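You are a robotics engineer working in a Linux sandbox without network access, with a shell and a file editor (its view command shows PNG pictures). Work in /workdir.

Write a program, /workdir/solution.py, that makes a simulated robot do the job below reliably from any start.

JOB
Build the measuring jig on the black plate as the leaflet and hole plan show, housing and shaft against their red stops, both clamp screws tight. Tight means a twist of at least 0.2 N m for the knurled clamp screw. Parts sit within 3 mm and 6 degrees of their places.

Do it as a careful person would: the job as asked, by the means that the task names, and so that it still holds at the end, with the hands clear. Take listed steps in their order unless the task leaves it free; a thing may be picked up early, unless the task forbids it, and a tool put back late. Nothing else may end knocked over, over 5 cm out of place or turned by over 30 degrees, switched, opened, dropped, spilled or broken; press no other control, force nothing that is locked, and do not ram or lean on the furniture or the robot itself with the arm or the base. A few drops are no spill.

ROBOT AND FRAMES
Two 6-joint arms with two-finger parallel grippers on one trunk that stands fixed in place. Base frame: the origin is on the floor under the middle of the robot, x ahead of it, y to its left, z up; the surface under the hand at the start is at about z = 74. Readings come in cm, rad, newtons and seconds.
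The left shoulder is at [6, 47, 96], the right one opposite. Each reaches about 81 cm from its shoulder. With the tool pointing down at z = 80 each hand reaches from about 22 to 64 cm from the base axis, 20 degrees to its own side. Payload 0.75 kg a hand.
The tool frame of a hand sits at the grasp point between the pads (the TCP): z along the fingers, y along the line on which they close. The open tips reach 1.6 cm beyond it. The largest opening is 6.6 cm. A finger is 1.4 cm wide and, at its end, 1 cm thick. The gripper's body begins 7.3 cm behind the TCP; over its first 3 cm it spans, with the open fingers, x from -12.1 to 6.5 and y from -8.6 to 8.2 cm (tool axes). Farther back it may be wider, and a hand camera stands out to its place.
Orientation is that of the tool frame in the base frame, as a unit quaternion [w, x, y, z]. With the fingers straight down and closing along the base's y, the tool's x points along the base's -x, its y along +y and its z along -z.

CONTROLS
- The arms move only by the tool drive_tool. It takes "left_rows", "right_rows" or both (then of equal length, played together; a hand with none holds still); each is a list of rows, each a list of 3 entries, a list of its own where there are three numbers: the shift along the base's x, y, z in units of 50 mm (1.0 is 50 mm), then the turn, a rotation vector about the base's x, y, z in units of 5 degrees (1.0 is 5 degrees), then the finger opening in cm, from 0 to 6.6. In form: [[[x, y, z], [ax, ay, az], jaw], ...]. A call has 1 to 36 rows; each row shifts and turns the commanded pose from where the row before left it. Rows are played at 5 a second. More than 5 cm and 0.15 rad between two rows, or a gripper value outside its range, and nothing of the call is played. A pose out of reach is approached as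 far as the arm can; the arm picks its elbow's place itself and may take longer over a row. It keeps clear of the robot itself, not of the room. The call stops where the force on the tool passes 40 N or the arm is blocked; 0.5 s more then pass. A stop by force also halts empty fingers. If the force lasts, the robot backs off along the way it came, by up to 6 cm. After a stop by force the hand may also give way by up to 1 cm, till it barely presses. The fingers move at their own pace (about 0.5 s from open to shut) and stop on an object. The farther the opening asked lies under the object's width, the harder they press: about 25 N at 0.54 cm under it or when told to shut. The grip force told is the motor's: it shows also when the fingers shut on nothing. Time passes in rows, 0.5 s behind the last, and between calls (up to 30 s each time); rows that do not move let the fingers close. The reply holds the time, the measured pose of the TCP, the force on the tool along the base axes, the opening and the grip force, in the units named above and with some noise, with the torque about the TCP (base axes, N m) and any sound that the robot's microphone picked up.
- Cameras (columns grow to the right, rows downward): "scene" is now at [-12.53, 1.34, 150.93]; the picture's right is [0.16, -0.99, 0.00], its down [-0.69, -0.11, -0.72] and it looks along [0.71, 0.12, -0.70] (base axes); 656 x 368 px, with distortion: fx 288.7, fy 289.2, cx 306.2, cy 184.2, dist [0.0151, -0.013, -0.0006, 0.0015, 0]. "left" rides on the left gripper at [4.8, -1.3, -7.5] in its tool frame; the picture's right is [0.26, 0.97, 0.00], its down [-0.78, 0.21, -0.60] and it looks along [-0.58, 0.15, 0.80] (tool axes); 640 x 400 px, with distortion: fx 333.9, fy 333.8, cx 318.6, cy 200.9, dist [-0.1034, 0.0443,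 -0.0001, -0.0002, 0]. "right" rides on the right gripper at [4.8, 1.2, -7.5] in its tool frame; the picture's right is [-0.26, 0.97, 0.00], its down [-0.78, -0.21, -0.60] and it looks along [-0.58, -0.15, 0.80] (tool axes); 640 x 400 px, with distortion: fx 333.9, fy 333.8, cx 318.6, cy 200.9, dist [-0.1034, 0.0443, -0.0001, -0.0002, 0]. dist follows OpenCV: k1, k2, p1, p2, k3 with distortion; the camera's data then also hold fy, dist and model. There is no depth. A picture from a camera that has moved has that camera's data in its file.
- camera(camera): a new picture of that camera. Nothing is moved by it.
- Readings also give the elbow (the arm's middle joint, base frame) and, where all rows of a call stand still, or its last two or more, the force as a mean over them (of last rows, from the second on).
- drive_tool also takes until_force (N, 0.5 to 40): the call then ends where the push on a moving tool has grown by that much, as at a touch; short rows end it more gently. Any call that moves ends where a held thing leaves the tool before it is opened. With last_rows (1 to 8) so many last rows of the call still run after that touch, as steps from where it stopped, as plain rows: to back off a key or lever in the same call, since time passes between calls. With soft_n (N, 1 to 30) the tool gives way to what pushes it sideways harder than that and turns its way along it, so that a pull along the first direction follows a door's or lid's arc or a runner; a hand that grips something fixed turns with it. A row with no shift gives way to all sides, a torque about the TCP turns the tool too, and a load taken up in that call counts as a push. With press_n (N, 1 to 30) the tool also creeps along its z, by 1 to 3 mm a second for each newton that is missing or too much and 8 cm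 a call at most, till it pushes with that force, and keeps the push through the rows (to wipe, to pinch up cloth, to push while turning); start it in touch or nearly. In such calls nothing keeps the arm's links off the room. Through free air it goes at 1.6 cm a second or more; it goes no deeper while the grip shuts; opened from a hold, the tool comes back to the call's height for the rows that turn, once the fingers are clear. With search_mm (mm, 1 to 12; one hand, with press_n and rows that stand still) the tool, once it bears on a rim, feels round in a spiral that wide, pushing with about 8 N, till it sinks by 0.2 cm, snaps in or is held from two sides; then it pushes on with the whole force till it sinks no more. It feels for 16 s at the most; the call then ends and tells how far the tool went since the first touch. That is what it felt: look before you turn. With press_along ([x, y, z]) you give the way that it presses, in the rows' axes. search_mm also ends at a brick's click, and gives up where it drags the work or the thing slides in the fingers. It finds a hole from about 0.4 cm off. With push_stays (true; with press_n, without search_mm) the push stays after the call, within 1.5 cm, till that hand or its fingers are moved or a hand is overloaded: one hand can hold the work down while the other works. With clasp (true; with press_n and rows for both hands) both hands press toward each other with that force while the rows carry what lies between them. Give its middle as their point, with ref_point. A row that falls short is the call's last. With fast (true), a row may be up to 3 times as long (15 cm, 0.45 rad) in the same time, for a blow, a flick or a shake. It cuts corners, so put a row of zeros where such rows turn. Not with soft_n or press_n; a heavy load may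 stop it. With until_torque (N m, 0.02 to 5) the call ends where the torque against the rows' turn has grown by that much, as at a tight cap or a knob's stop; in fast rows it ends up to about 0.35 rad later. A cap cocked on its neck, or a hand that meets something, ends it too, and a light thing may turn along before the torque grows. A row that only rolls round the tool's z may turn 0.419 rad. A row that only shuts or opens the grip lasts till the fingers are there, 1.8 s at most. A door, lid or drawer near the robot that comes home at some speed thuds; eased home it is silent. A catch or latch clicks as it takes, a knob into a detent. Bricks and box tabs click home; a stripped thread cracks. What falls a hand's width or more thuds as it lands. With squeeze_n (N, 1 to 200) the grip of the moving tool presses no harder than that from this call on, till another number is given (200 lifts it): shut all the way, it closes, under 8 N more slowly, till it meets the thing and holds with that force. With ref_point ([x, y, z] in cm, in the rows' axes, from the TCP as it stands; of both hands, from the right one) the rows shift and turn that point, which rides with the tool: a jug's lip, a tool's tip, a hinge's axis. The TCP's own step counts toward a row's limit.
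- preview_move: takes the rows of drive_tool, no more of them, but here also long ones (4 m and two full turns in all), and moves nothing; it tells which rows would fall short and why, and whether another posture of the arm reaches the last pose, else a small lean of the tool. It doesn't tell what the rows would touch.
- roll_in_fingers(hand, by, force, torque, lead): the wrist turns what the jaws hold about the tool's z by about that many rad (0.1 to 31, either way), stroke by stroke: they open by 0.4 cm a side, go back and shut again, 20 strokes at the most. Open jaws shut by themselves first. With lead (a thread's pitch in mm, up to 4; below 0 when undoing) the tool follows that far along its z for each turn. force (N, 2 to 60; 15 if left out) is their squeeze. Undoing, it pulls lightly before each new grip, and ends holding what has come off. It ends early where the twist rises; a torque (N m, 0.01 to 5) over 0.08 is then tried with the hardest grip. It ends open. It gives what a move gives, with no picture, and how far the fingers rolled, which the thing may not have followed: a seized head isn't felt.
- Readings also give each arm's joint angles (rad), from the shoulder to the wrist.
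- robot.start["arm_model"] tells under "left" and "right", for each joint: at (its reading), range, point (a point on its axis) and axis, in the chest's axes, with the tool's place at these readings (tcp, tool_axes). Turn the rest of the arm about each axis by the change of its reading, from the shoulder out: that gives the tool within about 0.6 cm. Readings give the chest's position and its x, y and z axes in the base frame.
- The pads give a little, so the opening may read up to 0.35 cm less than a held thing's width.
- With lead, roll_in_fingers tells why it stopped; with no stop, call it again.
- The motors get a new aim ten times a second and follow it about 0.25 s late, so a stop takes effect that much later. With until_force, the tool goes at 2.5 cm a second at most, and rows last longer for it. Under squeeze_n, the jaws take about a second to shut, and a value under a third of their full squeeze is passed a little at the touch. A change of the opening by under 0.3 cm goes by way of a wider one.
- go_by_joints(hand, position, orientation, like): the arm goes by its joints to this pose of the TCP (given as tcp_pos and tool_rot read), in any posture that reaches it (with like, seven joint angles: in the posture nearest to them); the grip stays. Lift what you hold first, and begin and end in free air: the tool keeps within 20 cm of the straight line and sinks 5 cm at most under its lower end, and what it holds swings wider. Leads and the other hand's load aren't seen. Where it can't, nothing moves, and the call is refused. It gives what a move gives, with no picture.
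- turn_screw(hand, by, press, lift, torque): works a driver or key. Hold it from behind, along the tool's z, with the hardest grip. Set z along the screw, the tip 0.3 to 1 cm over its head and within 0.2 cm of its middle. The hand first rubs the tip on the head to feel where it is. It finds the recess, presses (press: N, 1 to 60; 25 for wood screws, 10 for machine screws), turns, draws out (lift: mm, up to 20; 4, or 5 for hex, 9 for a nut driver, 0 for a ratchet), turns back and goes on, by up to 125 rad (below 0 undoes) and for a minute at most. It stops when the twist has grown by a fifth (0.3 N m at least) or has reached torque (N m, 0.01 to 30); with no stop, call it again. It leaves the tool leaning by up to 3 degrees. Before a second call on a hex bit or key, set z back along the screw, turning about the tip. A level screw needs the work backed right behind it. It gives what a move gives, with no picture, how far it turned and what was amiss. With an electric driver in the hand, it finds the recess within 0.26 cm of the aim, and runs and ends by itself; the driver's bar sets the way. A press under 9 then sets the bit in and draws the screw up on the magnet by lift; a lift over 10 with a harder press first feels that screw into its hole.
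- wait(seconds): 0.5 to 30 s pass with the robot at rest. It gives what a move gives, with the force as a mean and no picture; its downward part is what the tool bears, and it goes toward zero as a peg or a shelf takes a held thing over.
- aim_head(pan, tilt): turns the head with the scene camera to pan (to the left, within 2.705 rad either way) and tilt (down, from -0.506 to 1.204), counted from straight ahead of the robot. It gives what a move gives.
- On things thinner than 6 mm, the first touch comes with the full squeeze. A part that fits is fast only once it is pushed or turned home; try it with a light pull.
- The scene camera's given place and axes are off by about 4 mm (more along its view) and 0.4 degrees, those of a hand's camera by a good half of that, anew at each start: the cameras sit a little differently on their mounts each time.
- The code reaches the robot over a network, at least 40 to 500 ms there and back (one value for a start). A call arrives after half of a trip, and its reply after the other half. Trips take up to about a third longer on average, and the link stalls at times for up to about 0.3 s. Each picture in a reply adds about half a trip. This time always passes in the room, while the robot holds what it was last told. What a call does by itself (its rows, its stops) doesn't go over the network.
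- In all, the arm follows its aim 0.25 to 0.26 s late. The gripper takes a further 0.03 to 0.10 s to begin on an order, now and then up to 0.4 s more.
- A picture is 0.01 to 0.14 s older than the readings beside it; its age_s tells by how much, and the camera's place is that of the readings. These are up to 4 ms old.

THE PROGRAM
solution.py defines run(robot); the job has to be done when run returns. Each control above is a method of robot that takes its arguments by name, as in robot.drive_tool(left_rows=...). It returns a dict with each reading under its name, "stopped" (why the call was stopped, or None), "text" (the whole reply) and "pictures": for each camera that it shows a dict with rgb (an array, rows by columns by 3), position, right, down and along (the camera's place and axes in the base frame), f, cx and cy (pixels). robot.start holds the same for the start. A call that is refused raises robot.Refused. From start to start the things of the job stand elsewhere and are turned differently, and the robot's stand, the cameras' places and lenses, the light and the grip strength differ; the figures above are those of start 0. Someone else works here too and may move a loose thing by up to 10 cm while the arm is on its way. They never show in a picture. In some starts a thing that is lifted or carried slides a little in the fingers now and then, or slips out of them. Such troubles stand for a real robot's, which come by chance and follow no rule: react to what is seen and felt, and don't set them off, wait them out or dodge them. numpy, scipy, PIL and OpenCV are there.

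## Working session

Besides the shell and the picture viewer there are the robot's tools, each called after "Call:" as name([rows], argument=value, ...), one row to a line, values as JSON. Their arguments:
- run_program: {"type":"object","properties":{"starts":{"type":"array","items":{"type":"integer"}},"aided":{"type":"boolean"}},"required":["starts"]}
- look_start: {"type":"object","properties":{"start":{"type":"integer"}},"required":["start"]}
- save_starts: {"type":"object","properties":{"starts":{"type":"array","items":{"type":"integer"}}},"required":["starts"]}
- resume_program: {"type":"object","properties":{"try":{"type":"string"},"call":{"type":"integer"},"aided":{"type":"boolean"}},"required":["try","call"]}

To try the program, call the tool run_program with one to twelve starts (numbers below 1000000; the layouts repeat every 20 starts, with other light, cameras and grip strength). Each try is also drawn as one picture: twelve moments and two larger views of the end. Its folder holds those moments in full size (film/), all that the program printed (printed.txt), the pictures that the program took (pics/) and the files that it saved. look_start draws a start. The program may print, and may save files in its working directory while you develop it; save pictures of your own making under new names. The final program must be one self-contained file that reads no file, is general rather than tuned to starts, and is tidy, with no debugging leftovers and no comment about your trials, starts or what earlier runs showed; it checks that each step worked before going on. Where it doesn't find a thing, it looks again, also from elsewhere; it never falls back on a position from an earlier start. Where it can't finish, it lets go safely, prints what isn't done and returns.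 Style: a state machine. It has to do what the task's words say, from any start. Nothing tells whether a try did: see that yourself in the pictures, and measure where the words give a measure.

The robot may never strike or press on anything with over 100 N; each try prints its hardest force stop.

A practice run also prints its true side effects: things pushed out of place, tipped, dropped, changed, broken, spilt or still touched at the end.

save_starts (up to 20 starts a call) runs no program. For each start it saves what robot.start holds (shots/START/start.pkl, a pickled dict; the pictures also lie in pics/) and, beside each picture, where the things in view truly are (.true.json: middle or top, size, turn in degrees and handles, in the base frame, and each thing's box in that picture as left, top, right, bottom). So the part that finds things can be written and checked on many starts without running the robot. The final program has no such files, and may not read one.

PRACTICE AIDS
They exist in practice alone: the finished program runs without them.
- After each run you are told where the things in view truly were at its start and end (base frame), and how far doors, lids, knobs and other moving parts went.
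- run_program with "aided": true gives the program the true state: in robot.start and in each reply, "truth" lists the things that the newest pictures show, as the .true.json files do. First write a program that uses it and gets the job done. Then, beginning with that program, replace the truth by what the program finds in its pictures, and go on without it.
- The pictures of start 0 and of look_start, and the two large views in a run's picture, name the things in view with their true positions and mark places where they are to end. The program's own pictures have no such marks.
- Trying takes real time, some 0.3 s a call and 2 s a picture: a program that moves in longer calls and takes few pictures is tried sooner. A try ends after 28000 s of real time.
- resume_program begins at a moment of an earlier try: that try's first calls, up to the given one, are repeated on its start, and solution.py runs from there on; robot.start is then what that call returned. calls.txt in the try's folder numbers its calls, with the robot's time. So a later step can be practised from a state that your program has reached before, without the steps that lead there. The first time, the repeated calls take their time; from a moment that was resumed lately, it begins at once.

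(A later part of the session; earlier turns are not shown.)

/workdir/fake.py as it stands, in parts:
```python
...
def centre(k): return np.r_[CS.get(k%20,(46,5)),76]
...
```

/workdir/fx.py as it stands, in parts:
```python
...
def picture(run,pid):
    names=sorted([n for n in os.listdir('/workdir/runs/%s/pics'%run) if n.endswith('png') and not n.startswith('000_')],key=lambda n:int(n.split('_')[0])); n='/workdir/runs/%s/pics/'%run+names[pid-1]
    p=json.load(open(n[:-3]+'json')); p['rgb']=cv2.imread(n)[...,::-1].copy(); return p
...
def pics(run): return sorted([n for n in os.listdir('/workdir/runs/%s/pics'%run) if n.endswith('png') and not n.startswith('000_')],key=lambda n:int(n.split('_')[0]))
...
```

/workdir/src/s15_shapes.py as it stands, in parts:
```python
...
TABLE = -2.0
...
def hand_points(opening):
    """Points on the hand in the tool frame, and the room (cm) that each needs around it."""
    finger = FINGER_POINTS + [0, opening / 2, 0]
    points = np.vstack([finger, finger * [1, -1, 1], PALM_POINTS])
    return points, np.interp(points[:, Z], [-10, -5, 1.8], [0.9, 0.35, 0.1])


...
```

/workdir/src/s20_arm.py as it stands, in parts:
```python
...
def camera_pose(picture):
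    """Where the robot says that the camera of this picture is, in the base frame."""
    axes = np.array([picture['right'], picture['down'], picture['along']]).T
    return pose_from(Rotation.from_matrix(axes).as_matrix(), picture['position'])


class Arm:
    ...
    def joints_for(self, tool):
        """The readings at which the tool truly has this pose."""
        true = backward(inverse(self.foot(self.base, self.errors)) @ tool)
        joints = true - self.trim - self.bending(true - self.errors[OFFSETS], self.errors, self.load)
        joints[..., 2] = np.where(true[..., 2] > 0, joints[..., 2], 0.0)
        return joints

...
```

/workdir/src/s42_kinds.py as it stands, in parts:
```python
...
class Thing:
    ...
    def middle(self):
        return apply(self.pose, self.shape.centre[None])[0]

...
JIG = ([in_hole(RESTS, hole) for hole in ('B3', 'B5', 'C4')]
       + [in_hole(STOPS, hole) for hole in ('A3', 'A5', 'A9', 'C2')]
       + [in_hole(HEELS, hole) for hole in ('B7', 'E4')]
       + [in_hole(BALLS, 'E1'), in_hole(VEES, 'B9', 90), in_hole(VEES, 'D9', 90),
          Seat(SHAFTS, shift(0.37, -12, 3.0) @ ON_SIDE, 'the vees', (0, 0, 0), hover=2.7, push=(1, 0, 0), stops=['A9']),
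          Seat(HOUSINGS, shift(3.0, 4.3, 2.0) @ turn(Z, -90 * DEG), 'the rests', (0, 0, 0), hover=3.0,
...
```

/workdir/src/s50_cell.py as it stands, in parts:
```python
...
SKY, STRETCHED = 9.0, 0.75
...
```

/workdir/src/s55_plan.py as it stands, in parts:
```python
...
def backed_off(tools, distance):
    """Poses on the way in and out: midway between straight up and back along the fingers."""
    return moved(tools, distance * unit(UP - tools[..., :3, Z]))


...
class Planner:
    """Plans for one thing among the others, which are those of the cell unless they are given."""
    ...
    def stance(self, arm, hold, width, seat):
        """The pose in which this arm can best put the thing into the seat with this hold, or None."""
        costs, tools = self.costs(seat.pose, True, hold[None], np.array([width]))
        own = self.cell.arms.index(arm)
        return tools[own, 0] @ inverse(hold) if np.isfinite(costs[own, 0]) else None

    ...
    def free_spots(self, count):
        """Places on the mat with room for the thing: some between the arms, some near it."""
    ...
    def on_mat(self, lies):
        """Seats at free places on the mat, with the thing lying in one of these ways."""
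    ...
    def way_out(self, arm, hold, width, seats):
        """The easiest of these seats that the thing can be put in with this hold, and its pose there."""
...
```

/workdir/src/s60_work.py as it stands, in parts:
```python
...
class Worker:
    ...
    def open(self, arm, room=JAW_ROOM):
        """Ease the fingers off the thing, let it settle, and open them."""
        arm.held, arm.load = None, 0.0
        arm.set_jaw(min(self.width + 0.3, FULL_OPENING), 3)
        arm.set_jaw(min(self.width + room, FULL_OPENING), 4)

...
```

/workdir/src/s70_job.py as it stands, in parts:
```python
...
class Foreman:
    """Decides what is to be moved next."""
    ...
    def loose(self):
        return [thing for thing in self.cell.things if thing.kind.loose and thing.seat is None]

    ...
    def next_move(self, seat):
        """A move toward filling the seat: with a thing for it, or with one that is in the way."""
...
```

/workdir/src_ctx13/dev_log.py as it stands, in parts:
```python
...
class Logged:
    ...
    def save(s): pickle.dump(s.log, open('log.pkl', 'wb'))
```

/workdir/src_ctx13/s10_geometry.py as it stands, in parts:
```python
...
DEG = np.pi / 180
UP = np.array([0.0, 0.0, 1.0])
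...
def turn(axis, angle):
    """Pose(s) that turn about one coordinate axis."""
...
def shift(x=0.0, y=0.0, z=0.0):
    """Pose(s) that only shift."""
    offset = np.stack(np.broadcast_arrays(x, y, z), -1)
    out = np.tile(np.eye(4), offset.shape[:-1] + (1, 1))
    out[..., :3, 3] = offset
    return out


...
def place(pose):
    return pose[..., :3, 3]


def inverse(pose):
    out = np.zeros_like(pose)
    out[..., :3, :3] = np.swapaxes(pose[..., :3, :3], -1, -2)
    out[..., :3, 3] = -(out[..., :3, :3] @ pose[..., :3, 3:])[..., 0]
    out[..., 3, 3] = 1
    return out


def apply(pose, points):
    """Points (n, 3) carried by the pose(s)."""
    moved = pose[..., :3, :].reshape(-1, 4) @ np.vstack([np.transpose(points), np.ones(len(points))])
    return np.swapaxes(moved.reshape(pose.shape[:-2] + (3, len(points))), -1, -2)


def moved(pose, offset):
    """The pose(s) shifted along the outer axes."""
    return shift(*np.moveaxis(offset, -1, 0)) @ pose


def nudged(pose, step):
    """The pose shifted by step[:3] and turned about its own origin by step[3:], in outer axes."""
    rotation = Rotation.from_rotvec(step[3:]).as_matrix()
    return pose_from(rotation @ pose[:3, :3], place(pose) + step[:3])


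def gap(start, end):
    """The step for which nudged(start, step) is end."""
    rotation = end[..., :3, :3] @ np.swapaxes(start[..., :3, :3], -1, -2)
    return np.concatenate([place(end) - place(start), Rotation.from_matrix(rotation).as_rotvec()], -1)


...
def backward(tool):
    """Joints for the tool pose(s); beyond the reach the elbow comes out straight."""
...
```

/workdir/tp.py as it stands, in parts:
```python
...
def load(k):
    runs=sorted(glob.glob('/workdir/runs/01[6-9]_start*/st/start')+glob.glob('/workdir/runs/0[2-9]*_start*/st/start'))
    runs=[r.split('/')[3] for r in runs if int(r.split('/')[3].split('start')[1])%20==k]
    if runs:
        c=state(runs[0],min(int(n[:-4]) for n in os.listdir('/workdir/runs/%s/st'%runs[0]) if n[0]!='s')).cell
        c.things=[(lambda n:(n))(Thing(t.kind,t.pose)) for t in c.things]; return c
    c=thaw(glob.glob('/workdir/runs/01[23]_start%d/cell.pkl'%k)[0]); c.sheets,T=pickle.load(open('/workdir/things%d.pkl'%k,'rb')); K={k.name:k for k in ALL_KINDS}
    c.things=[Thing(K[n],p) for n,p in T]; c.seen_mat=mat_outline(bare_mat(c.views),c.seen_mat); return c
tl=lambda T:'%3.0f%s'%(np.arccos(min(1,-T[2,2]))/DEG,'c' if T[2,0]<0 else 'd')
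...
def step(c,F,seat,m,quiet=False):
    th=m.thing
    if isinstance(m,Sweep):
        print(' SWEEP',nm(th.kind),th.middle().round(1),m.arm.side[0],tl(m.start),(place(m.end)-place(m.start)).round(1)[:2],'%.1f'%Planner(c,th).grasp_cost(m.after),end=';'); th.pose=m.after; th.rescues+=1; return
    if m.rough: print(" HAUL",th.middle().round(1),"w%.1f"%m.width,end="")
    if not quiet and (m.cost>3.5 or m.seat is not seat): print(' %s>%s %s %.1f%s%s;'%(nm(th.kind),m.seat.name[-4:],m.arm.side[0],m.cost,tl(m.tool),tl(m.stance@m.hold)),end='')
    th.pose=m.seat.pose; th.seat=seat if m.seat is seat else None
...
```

View /workdir/runs/023_start54/film.png

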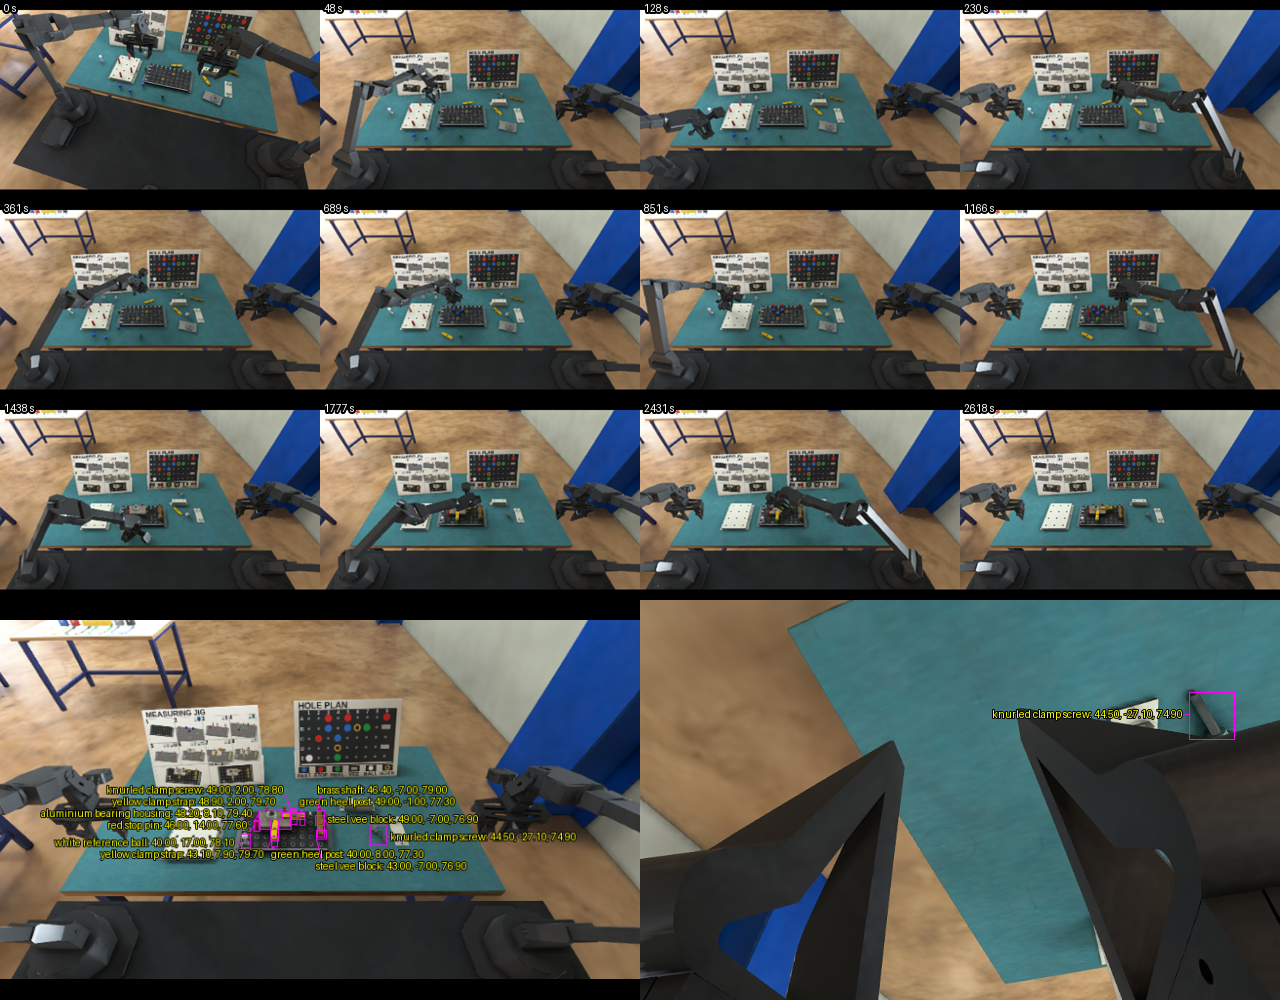

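```bash
cd /workdir && cat ts.py; cat fx.py; cat fake.py; ls runs | tr '\n' ' '
```

```text
# stress: one thing displaced at a random time; plan until it is seated
from tp import *
from map import draw
seed=int(sys.argv[1]); N=int(sys.argv[2]); LS=[0,1,5,8,11,14,16,18,2,3,6,7,10,12,17]
only=[int(a) for a in sys.argv[3].split(',')] if len(sys.argv)>3 else None
def make(n):
    r=np.random.default_rng(seed*1000+n); k=LS[r.integers(len(LS))]; c=load(k); F=Foreman(c)
    j=r.integers(18)
    for seat in JIG[:j]:
        C=[t for t in F.loose() if t.kind is seat.kind]; th=C[r.integers(len(C))] if C else Thing(seat.kind,seat.pose); th.pose,th.seat=seat.pose,seat; c.things=list(dict.fromkeys(c.things+[th]))
    C=[t for t in F.loose() if t.kind is JIG[j].kind]
    if not C: return None
    th=C[r.integers(len(C))]; K=th.kind
    while 1:
        a,d=r.uniform(0,6.3),r.uniform(3,10); at=th.middle()+d*np.array([np.cos(a),np.sin(a),0]); lie=K.lies[r.integers(len(K.lies))] if r.random()<.4 else K.lies[0]
        ly=turn(Z,r.uniform(0,6.3))@lie@shift(*-K.shape.centre); P=shift(at[0],at[1],TABLE-apply(ly,K.shape.corners)[:,2].min())@ly
        sk=apply(P,K.shape.skin)
        if distance_to(Planner(c,th).obstacles,sk+[0,0,.05]).min()>.2 and within(c.seen_mat,sk,1).all(): break
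    th.pose=P
    for o in C:
        if o is not th: c.things.remove(o)
    return k,c,F,th,JIG[j]
for n in only or range(N):
    s=make(n)
    if not s: continue
    k,c,F,th,seat=s; t=time.process_time(); print(n,'L%d'%k,nm(th.kind),th.middle().round(1),'up %.1f'%th.pose[2,2],end=':'); ok=False
    for _ in range(14):
        m=F.next_move(seat)
        if m is None: break
        step(c,F,seat,m)
        if m.thing.seat: ok=True; break
    print(' OK' if ok else ' FAIL','%.0f'%(time.process_time()-t))
    if not ok: save([draw(c)],1,'/tmp/f_%d_%d.png'%(seed,n))
# replay recorded fits: from fx import *; F=fits('014_start20'); show(F[k])
from fake import *
import dv,os,cv2
G=dv.__dict__; _f=G['fit']; _v=View.__init__; exec(open('/workdir/src/xh.py').read(),G); G['fit']=_f; View.__init__=_v; G['LOG']=print
def picture(run,pid):
    names=sorted([n for n in os.listdir('/workdir/runs/%s/pics'%run) if n.endswith('png') and not n.startswith('000_')],key=lambda n:int(n.split('_')[0])); n='/workdir/runs/%s/pics/'%run+names[pid-1]
    p=json.load(open(n[:-3]+'json')); p['rgb']=cv2.imread(n)[...,::-1].copy(); return p
def fits(run):
    f=open('/workdir/runs/%s/fits.pkl'%run,'rb'); out=[]
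    try:
        while 1: out.append((run,)+G['loads'](pickle.load(f)))
    except EOFError: return out
def views(rec): return [View(picture(rec[0],pid),pose,fg,sl) for pid,pose,fg,sl in rec[4]]
def sname(s): return [k for k,v in G.items() if v is s][0]
def show(rec,pose=None,size=200,scale=2,k=-1): return overlay(views(rec)[k],[(rec[2],rec[7][0] if pose is None else pose)],size,scale,bodies=rec[5][1] if len(rec[5])>1 else ())
def state(run,n): return G['loads'](open('/workdir/runs/%s/st/%d.pkl'%(run,n),'rb').read(),Fake(pickle.load(open('/workdir/runs/%s/st/start'%run,'rb'))))[0]
def save(ims,cols=3,name='/workdir/v.png'):
    h=max(i.shape[0] for i in ims); w=max(i.shape[1] for i in ims); S=np.zeros((h*-(-len(ims)//cols),w*cols,3),np.uint8)
    for k,i in enumerate(ims): S[k//cols*h:k//cols*h+i.shape[0],k%cols*w:k%cols*w+i.shape[1]]=i
    cv2.imwrite(name,S[...,::-1])
def pics(run): return sorted([n for n in os.listdir('/workdir/runs/%s/pics'%run) if n.endswith('png') and not n.startswith('000_')],key=lambda n:int(n.split('_')[0]))
def hand_view(c,run,pid):
    side=pics(run)[pid-1][:-4].split('_')[1]
    if side=='scene': return None
    p=picture(run,pid); a=[a for a in c.arms if a.side==side][0]; v=HandView.__new__(HandView)
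    v.picture,v.arm,v.joints,v.opening=p,a,backward(inverse(a.shoulder)@camera_pose(p)@inverse(a.mount)),6.6; View.__init__(v,p,np.eye(4)); v.update(); return v
def survey(run,last,first=1):
    c=state(run,min(int(n[:-4]) for n in os.listdir('/workdir/runs/%s/st'%run) if n[0]!='s')).cell
    c.views=[v for v in (hand_view(c,run,k) for k in range(first,last+1)) if v]; return c
# offline stand-in for the robot: ideal joints, blank pictures
from dv import *
class Fake:
    Refused=RuntimeError
    def __init__(s,start):
        s.start=start; s.reply=dict(start); s.reply['stopped']=None; s.calls=0; s.rows=0
        s.cmd={k:Arm.read_tool(type('a',(),dict(side=k)),start) for k in('left','right')}
        s.mount={k:inverse(s.cmd[k])@camera_pose(start['pictures'][k]) for k in s.cmd}
    def out(s):
        s.calls+=1
        for k,T in s.cmd.items():
            x,y,z,w=Rotation.from_matrix(T[:3,:3]).as_quat(); s.reply[k+'_tcp_pos']=place(T).tolist(); s.reply[k+'_tool_rot']=[w,x,y,z]
        return dict(s.reply)
    def drive_tool(s,**kw):
        for k in s.cmd:
            for a,b,j in kw.get(k+'_rows',[]):
                assert length(np.array(a))<=1 and length(np.array(b))*5*DEG<=.15,(a,b); s.rows+=1
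                s.cmd[k]=nudged(s.cmd[k],np.r_[np.array(a)*5,np.array(b)*5*DEG]); s.reply[k+'_opening']=j
        return s.out()
    def go_by_joints(s,hand,position,orientation,like):
        w,x,y,z=orientation; s.cmd[hand]=pose_from(Rotation.from_quat([x,y,z,w]).as_matrix(),position); return s.out()
    def aim_head(s,**kw): return s.out()
    def camera(s,camera):
        p=dict(s.start['pictures'][camera])
        if camera!='scene':
            C=s.cmd[camera]@s.mount[camera]; p.update(position=place(C),right=C[:3,0],down=C[:3,1],along=C[:3,2])
        return dict(pictures={camera:p})
Arm.lag=lambda s,j,w: np.zeros(6)
import json
CS={2:(56,-5),3:(41,0),4:(41,10),5:(41,10),13:(41,10),17:(41,10),6:(51,0),19:(51,0),10:(56,0),11:(41,20),16:(36,5)}
def centre(k): return np.r_[CS.get(k%20,(46,5)),76]
def thaw(path):
    D=pickle.load(open(path,'rb')); c=Cell(Fake(D['start'])); c.sheets,c.mat=D['sheets'],D['mat']; A={a.side:a for a in c.arms}
    for a in c.arms: a.base,a.errors=D['arms'][a.side]
    for side,p,j,o in D['views']:
        v=HandView.__new__(HandView); v.picture,v.arm,v.joints,v.opening=p,A[side],j,o; View.__init__(v,p,np.eye(4)); v.update(); c.views.append(v)
    c.seen_mat=D.get('seen_mat',c.seen_mat); K={k.name:k for g in LOOKALIKES for k in g}; c.things=[Thing(K[n],p) for n,p in D.get('things',[])]; return c
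def truths(k):
    T={}
    for cam in('scene','left','right'):
        for t in json.load(open('/workdir/shots/%d/pics/000_%s.true.json'%(k%20,cam)))['things']: T[tuple(t['centre'])]=t
    return [(t['name'],np.array(t['centre'])-centre(k),t['yaw'],t['tilt']) for t in T.values()]
002_start1 003_start0 004_start0 004_start15 004_start20 004_start40 005_start0 005_start1 005_start15 005_start5 005_start6 005_start8 006_start0 007_start0 007_start1 008_start0 009_start0 010_start0 011_start1 011_start11 011_start16 011_start17 011_start2 011_start6 012_start16 012_start17 012_start2 012_start6 013_start0 013_start1 013_start10 013_start11 013_start12 013_start18 013_start3 013_start7 014_start0 014_start11 014_start17 014_start20 014_start8 015_start0 015_start16 015_start17 015_start20 015_start28 015_start40 015_start60 015_start8 016_start0 016_start1 016_start11 016_start14 016_start16 016_start18 016_start5 016_start8 017_start10 017_start12 017_start13 017_start15 017_start17 017_start19 017_start2 017_start3 017_start4 017_start6 017_start7 017_start9 018_start10 018_start12 018_start2 018_start21 018_start23 018_start26 018_start27 018_start29 018_start33 018_start35 018_start36 018_start38 019_start22 019_start24 019_start25 019_start26 019_start30 019_start31 019_start34 019_start37 019_start39 019_start48 019_start49 019_start80 020_start37 021_start37 022_start37 023_start41 023_start42 023_start43 023_start44 023_start45 023_start46 023_start47 023_start50 023_start51 023_start52 023_start53 023_start54 
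```

```bash
cd /workdir && export OPENBLAS_NUM_THREADS=1 && cat > t54.py <<'EOF'
from tp import *
c=load(14); F=Foreman(c)
am=c.robot.start['arm_model']['right']; print(np.array(am['range']), am['at'])
for seat in JIG[:17]:
    th=[t for t in F.loose() if t.kind is seat.kind][0]; th.pose,th.seat=seat.pose,seat
th=F.loose()[0]; K=th.kind; print(K.name, th.middle())
def way(arm,tool,opening=3.8):
    lowest=apply(tool,hand_points(opening)[0])[:,2].min(); top=moved(tool,max(SKY-.5-lowest,0)*UP)
    return arm.joints_for(np.array([nudged(top,gap(top,tool)*s) for s in np.linspace(0,1,5)]))
for yaw in (122,122+90,122+180,122+270):
  for d in(-4,0,4):
    ly=turn(Z,(yaw+d)*DEG)@K.lies[0]@shift(*-K.shape.centre); th.pose=shift(44.5-46,-27.1-5,TABLE-apply(ly,K.shape.corners)[:,2].min())@ly
    m=F.next_move(JIG[17]); print(yaw+d,m.arm.side,m.cost,m.seat.name,tl(m.tool),m.arm.joints_for(m.tool))
    J=way(m.arm,backed_off(m.tool,5)); print(J[[0,2,4]])
EOF
timeout 400 python3 -u t54.py
```

```text
[[-3.05  3.05]
 [-1.82  1.22]
 [ 0.    0.  ]
 [ 0.03  3.11]
 [-3.05  3.05]
 [-1.83  2.2 ]
 [-3.05  3.05]] [0.90879, 0.31311, 0.0, 1.17862, 0.00052, 1.66208, 0.90548]
clamp screw [ 16.62 -31.3   -1.06]
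118 right 3.2826253247840493 D4  25c [ 0.72  0.89  1.45 -0.52  1.02  2.07]
[[ 0.75  0.7   1.4  -0.45  1.25  1.96]
 [ 0.75  0.74  1.42 -0.46  1.19  1.99]
 [ 0.75  0.79  1.43 -0.48  1.13  2.02]]
122 right 3.046531147111723 D4  41d [ 0.84  0.99  1.41 -0.78  1.18 -0.87]
[[ 0.88  0.78  1.38 -0.71  1.37 -1.01]
 [ 0.88  0.83  1.4  -0.72  1.32 -0.97]
 [ 0.88  0.89  1.4  -0.73  1.28 -0.93]]
126 right 3.067556536526873 D4  41d [ 0.85  0.96  1.47 -0.82  1.13 -0.88]
[[ 0.89  0.75  1.45 -0.74  1.31 -1.03]
 [ 0.89  0.8   1.46 -0.75  1.27 -0.99]
 [ 0.89  0.86  1.46 -0.77  1.22 -0.94]]
208 right 6.359591807002974 D4  28c [ 0.32  0.64  1.99  1.25  0.34 -1.32]
[[ 0.3   0.33  1.99  0.64  0.55 -0.67]
 [ 0.3   0.4   2.01  0.75  0.47 -0.81]
 [ 0.3   0.48  2.03  0.91  0.41 -0.98]]
212 right 6.181238150532285 D4  28c [ 0.3   0.65  1.97  1.19  0.39 -1.33]
[[ 0.27  0.34  1.97  0.66  0.59 -0.78]
 [ 0.27  0.41  1.99  0.76  0.52 -0.9 ]
 [ 0.27  0.49  2.01  0.9   0.46 -1.05]]
216 right 6.0074194311694065 D4  28c [ 0.28  0.66  1.95  1.13  0.43 -1.35]
[[ 0.25  0.36  1.95  0.67  0.64 -0.86]
 [ 0.25  0.43  1.97  0.77  0.57 -0.98]
 [ 0.25  0.5   1.98  0.88  0.51 -1.11]]
298 right 3.644513963010522 D4  25c [ 0.22  0.9   1.43  0.5   1.04 -2.22]
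[[ 0.19  0.71  1.37  0.44  1.27 -2.12]
 [ 0.19  0.75  1.39  0.45  1.21 -2.15]
 [ 0.19  0.8   1.41  0.46  1.15 -2.18]]
302 right 3.3145634093231586 D4  25c [ 0.22  0.92  1.39  0.47  1.08 -2.26]
[[ 0.2   0.73  1.33  0.42  1.31 -2.16]
 [ 0.2   0.78  1.35  0.43  1.25 -2.19]
 [ 0.2   0.82  1.37  0.44  1.19 -2.22]]
306 right 2.9875561040695207 D4  41d [0.12 1.08 1.2  0.64 1.36 0.69]
[[0.09 0.9  1.15 0.61 1.56 0.8 ]
 [0.09 0.95 1.16 0.61 1.51 0.76]
 [0.09 1.   1.17 0.61 1.47 0.73]]
388 right 4.916837750411058 D4  25d [ 0.47  1.22  0.78 -0.01  1.62 -0.08]
[[ 0.47  1.12  0.62 -0.01  1.88 -0.08]
 [ 0.47  1.15  0.65 -0.01  1.82 -0.08]
 [ 0.47  1.18  0.67 -0.01  1.76 -0.08]]
392 right 4.907035899616072 D4  25d [ 0.49  1.21  0.78 -0.03  1.62 -0.13]
[[ 0.49  1.12  0.62 -0.03  1.88 -0.14]
 [ 0.49  1.15  0.66 -0.03  1.81 -0.14]
 [ 0.49  1.18  0.68 -0.03  1.76 -0.14]]
396 right 4.884432724783865 D4  25d [ 0.5   1.21  0.79 -0.05  1.61 -0.18]
[[ 0.5   1.11  0.63 -0.06  1.87 -0.19]
 [ 0.5   1.14  0.66 -0.05  1.81 -0.19]
 [ 0.5   1.18  0.68 -0.05  1.75 -0.19]]
```

```bash
cd /workdir && export OPENBLAS_NUM_THREADS=1 && cat > t54.py <<'EOF'
from tp import *
c=load(14); run='023_start54'; P=pics(run); ims=[]
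cams=[l.split() for l in open('runs/%s/calls.txt'%run) if 'camera' in l]; print(len(cams),len(P))
for k in range(len(P)-46,len(P)-24):
    p=picture(run,k+1); side=P[k][:-4].split('_')[1]
    if side!='scene':
        a=[a for a in c.arms if a.side==side][0]; T=camera_pose(p)@inverse(a.mount); print(P[k],cams[k][:2],place(T)-centre(54),backward(inverse(a.shoulder)@T))
    im=cv2.resize(p['rgb'],(384,240)); cv2.putText(im,P[k],(5,15),0,.5,(255,255,0)); ims.append(im)
save(ims[-12:],4)
EOF
timeout 400 python3 -u t54.py; sed -n '1225,1300p' runs/023_start54/calls.txt | awk '{printf "%s %s %s; ", $1,$2,substr($4,1,2)}'
```

```text
210 210
1040_right.png ['977', '1732.7'] [-2.86  0.31 11.86] [ 0.98  0.9   1.08 -0.16  0.49  2.26]
1046_left.png ['983', '1746.4'] [ 5.12  5.99 11.35] [-0.67  1.2   0.36 -0.    1.62  1.59]
1051_left.png ['988', '1757.6'] [ 2.79 -2.74  9.41] [-0.98  1.2   0.53  0.58  1.29 -1.3 ]
1071_left.png ['1007', '1802.5'] [ 3.24 -2.57  7.34] [-0.63  1.22  0.56 -0.59  1.24  1.48]
1092_left.png ['1028', '1852.2'] [ 3.23 -2.54  7.12] [-0.63  1.22  0.56 -0.58  1.23  1.48]
1113_left.png ['1048', '1900.8'] [ 3.26 -2.53  7.  ] [-0.63  1.23  0.56 -0.58  1.23  1.48]
1140_left.png ['1075', '1957.9'] [ 3.24 -2.58  6.87] [-0.63  1.23  0.56 -0.58  1.23  1.48]
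1152_left.png ['1086', '1983.2'] [ 2.94 -2.37  8.51] [-0.86  1.05  0.79  0.2   0.99 -0.47]
1171_left.png ['1105', '2011.6'] [ 3.32 -2.68  6.33] [-0.75  1.11  0.76 -0.2   0.97  0.61]
1200_left.png ['1134', '2058.3'] [ 3.24 -2.76  6.74] [-0.75  1.1   0.76 -0.21  0.98  0.62]
1225_left.png ['1158', '2098.9'] [ 3.25 -2.75  6.58] [-0.75  1.1   0.77 -0.2   0.96  0.61]
1247_left.png ['1180', '2136.8'] [ 3.27 -2.78  6.44] [-0.75  1.1   0.76 -0.2   0.97  0.59]
1268_left.png ['1201', '2173.5'] [ 3.28 -2.81  6.55] [-0.75  1.1   0.77 -0.21  0.96  0.6 ]
1291_left.png ['1223', '2211.2'] [ 3.26 -2.85  6.64] [-0.75  1.1   0.77 -0.21  0.96  0.6 ]
1296_left.png ['1228', '2219.9'] [ 0.03  7.44 11.87] [-0.83  0.76  1.21  0.37  1.    1.26]
1300_left.png ['1232', '2226.3'] [ 0.98 -1.15 13.74] [-1.02  0.93  0.97  0.77  1.05  2.3 ]
1305_left.png ['1237', '2239.2'] [ -8.08 -12.35  12.59] [-1.25  1.27  0.35  0.71  1.4  -2.57]
1312_right.png ['1244', '2254.5'] [  2.68 -30.28   5.47] [ 0.47  1.17  0.7   0.01  1.74 -0.05]
1314_right.png ['1246', '2257.1'] [  2.12 -30.67   2.43] [ 0.46  1.23  0.69  0.01  1.73 -0.05]
1319_right.png ['1251', '2267.7'] [ 1.6  -7.64 11.48] [ 0.92  1.08  0.63 -0.33  1.25 -1.36]
1323_right.png ['1255', '2272.8'] [ -4.56 -10.12  11.79] [ 0.99  0.84  1.07 -0.37  1.08 -0.51]
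1329_left.png ['1261', '2285.9'] [ 0.53  7.57 11.69] [-0.82  0.77  1.2   0.37  1.    1.26]
1225 2214.3 go; 1226 2217.8 dr; 1227 2219.6 dr; 1228 2219.9 ca; 1229 2221.1 go; 1230 2224.9 dr; 1231 2226.0 dr; 1232 2226.3 ca; 1233 2227.5 go; 1234 2235.5 dr; 1235 2237.8 dr; 1236 2238.9 dr; 1237 2239.2 ca; 1238 2241.1 go; 1239 2246.1 dr; 1240 2247.1 go; 1241 2250.6 dr; 1242 2252.2 dr; 1243 2254.2 dr; 1244 2254.5 ca; 1245 2256.8 dr; 1246 2257.1 ca; 1247 2259.8 dr; 1248 2260.9 go; 1249 2265.5 dr; 1250 2267.3 dr; 1251 2267.7 ca; 1252 2268.9 go; 1253 2271.5 dr; 1254 2272.5 dr; 1255 2272.8 ca; 1256 2274.0 go; 1257 2278.3 dr; 1258 2279.3 go; 1259 2284.5 dr; 1260 2285.6 dr; 1261 2285.9 ca; 1262 2287.8 go; 1263 2293.0 dr; 1264 2294.1 go; 1265 2298.4 dr; 1266 2299.5 go; 1267 2303.4 dr; 1268 2304.4 dr; 1269 2304.7 ca; 1270 2305.9 go; 1271 2308.8 dr; 1272 2309.8 dr; 1273 2310.1 ca; 1274 2311.3 go; 1275 2316.8 dr; 1276 2317.8 go; 1277 2323.0 dr; 1278 2324.1 dr; 1279 2324.3 ca; 1280 2326.3 go; 1281 2331.5 dr; 1282 2332.6 go; 1283 2336.6 dr; 1284 2337.8 go; 1285 2342.4 dr; 1286 2343.4 dr; 1287 2343.8 ca; 1288 2345.0 go; 1289 2347.7 dr; 1290 2348.7 dr; 1291 2349.0 ca; 1292 2350.2 go; 1293 2354.5 dr; 1294 2355.5 go; 1295 2360.7 dr; 1296 2361.7 dr; 1297 2362.1 ca; 1298 2363.9 go; 1299 2369.2 dr; 1300 2370.2 go; 
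```

View /workdir/v.png

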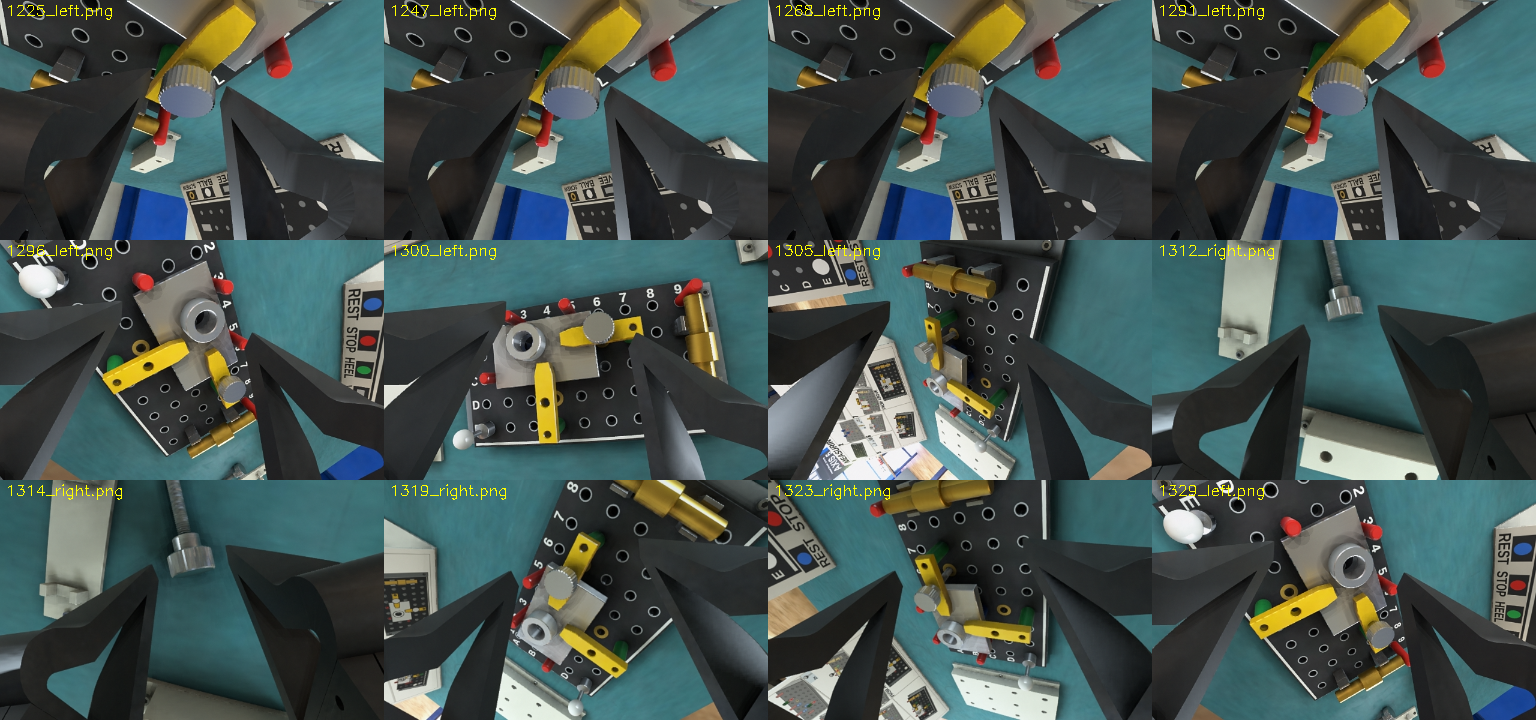

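```bash
cd /workdir && export OPENBLAS_NUM_THREADS=1 && cat > t42.py <<'EOF'
from tp import *
c=load(2); F=Foreman(c); run='023_start42'; P=pics(run); ims=[]
cams=[l.split() for l in open('runs/%s/calls.txt'%run) if 'camera' in l]
for k in range(len(P)-34,len(P)):
    p=picture(run,k+1); side=P[k][:-4].split('_')[1]
    if side!='scene':
        a=[a for a in c.arms if a.side==side][0]; T=camera_pose(p)@inverse(a.mount); print(P[k],cams[k][:2],place(T)-centre(42),tl(T),backward(inverse(a.shoulder)@T))
    im=cv2.resize(p['rgb'],(480,300)); cv2.putText(im,P[k],(5,15),0,.5,(255,255,0)); ims.append(im)
save(ims[-9:],3)
for seat in JIG[:5]:
  for _ in range(4):
    m=F.next_move(seat); pl=Planner(c,m.thing); held=(m.arm,m.hold,m.width)
    print(seat.name,m.seat.name,m.arm.side,tl(m.tool),tl(m.stance@m.hold),m.arm.joints_for(m.stance@m.hold),'out',[bool(pl.way_out(*held,pl.on_mat([lie]))) for lie in m.thing.kind.lies],pl.free_spots(6)[:,:2].tolist())
    step(c,F,seat,m,True)
    if m.thing.seat: break
EOF
timeout 400 python3 -u t42.py
```

```text
479_right.png ['430', '878.9'] [ -9.94 -32.07   0.81]  46c [ 0.41  1.19  0.97 -0.35  1.71  2.6 ]
489_right.png ['439', '902.8'] [ 2.95 -1.62  4.04]  42d [ 0.81  1.27  0.65 -0.75  0.86 -1.89]
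497_right.png ['447', '916.2'] [ 2.71 -1.79  3.11]  41d [ 0.81  1.29  0.62 -0.74  0.9  -1.89]
510_right.png ['459', '936.8'] [ 2.76 -1.79  3.02]  43d [ 0.81  1.27  0.69 -0.8   0.83 -1.83]
518_right.png ['467', '952.0'] [ 2.9  -2.26  3.25]  50d [ 0.83  1.26  0.78 -1.02  0.8  -1.62]
532_right.png ['481', '976.2'] [ 1.08 -2.43  5.39]  52d [ 0.86  1.15  0.93 -1.11  0.78 -1.51]
541_left.png ['489', '999.0'] [ 5.5  56.44  4.75]  32d [ 0.27  1.07  0.96 -0.62  1.15 -1.33]
543_left.png ['491', '1002.2'] [ 5.51 55.62  1.78]  32d [ 0.26  1.13  0.95 -0.63  1.12 -1.32]
546_left.png ['494', '1006.6'] [ 5.73 55.11 -0.35]  32d [ 0.25  1.17  0.94 -0.64  1.08 -1.31]
555_left.png ['503', '1027.7'] [-5.84 58.77  0.73]  55c [ 0.53  0.97  1.58 -1.18  1.08  2.47]
566_left.png ['513', '1044.2'] [-6.71 60.58  3.45]  55c [ 0.57  0.9   1.6  -1.13  1.12  2.42]
572_left.png ['519', '1062.4'] [-3.03 55.55  4.55]  46c [-0.17  1.15  0.9   0.6   1.64 -2.39]
574_left.png ['521', '1065.5'] [-3.41 56.46  2.15]  46c [-0.15  1.18  0.94  0.61  1.57 -2.41]
577_left.png ['524', '1070.0'] [-3.85 57.34  0.12]  46c [-0.14  1.21  0.96  0.62  1.53 -2.43]
586_left.png ['533', '1094.7'] [-1.45  2.58  4.31]  46d [-0.92  1.28  0.65  0.77  0.68  2.03]
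600_left.png ['546', '1119.1'] [-1.42  2.38  3.95]  46d [-0.92  1.29  0.65  0.79  0.67  2.01]
618_left.png ['564', '1151.2'] [-3.72  3.02  5.8 ]  54d [-0.96  1.14  0.96  1.24  0.53  1.54]
626_left.png ['571', '1172.1'] [-2.72 27.02  8.12]  43d [-0.23  0.95  1.14 -0.84  1.16 -1.22]
628_left.png ['573', '1175.2'] [-2.93 26.11  5.39]  43d [-0.25  1.01  1.14 -0.86  1.11 -1.19]
636_left.png ['581', '1187.1'] [-2.96 25.07  3.65]  43d [-0.26  1.05  1.13 -0.89  1.08 -1.16]
644_left.png ['589', '1203.7'] [5.21 6.09 5.94]  45d [-0.61  1.32  0.49 -0.49  0.65 -2.39]
662_left.png ['606', '1234.3'] [4.46 7.53 7.84]  45d [-0.6   1.2   0.68 -0.54  0.58 -2.33]
668_left.png ['612', '1251.5'] [ 7.19 29.95  7.99]  23c [-0.36  0.99  0.94 -0.05  0.82  0.22]
670_left.png ['614', '1254.6'] [ 7.84 29.6   5.39]  23c [-0.35  1.05  0.92 -0.07  0.78  0.24]
674_left.png ['618', '1260.6'] [ 8.08 29.55  3.05]  23c [-0.35  1.1   0.9  -0.07  0.75  0.23]
682_left.png ['626', '1276.7'] [-6.39  5.61  5.26]  23c [-0.83  1.12  0.78  0.05  0.84 -0.04]
698_left.png ['641', '1302.1'] [-6.88  6.17  7.3 ]  23c [-0.83  1.06  0.83  0.04  0.86 -0.04]
706_right.png ['649', '1325.0'] [-7.09  3.52  6.56]  36d [ 0.95  1.06  0.94 -0.64  0.8  -1.99]
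708_right.png ['651', '1328.1'] [-6.31  3.89  4.07]  36d [ 0.95  1.13  0.89 -0.66  0.78 -1.97]
712_right.png ['655', '1334.1'] [-5.55  3.99  2.17]  37d [ 0.94  1.18  0.86 -0.68  0.74 -1.95]
721_right.png ['664', '1350.8'] [ 6.31 -1.85  3.85]  36d [ 0.7   1.31  0.52 -0.39  0.77 -2.47]
734_right.png ['676', '1371.6'] [ 6.15 -1.58  3.62]  35d [ 0.7   1.33  0.49 -0.37  0.8  -2.48]
744_right.png ['686', '1390.2'] [ 6.29 -2.    3.39]  42d [ 0.71  1.26  0.69 -0.6   0.61 -2.24]
757_right.png ['699', '1413.9'] [ 6.41 -1.98  3.35]  42d [ 0.71  1.27  0.68 -0.59  0.6  -2.25]
B3 B3 left  33c  34c [-0.71  1.34  0.51 -0.04  0.7   0.12] out [True, False, False] [[-15.0, 3.0], [-9.0, 52.0], [-14.0, -4.0], [-9.0, 59.0], [-14.0, 45.0], [-2.0, 51.0]]
B5 B5 right  33c  34c [ 0.66  1.24  0.7  -0.09  0.68  0.22] out [True, False, False] [[-15.0, 5.0], [-15.0, -3.0], [-14.0, 45.0], [-9.0, 51.0], [-13.0, -35.0], [-10.0, 58.0]]
C4 C4 left  24c  45d [-0.92  1.31  0.67  0.81  0.64  1.98] out [True, True, False] [[-15.0, 5.0], [-9.0, 51.0], [-15.0, -2.0], [-12.0, 44.0], [-13.0, -35.0], [-9.0, 58.0]]
A3 A3 left  45d  45d [-0.61  1.36  0.5  -0.52  0.61 -2.36] out [True, False] [[-15.0, 5.0], [-12.0, 44.0], [-15.0, -2.0], [-9.0, 52.0], [-15.0, -37.0], [-9.0, 59.0]]
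A5 E2 left  22c  23c [-0.75  1.08  0.94 -0.14  0.75  0.41] out [True, False] [[-15.0, 5.0], [-9.0, 53.0], [-15.0, -2.0], [-12.0, 44.0], [-15.0, -37.0], [0.0, 44.0]]
A5 A5 right  39d  39d [ 0.69  1.34  0.53 -0.39  0.74 -2.46] out [True, False] [[-15.0, 5.0], [-15.0, -2.0], [-14.0, 46.0], [-9.0, 52.0], [-15.0, -37.0], [-8.0, -32.0]]
```

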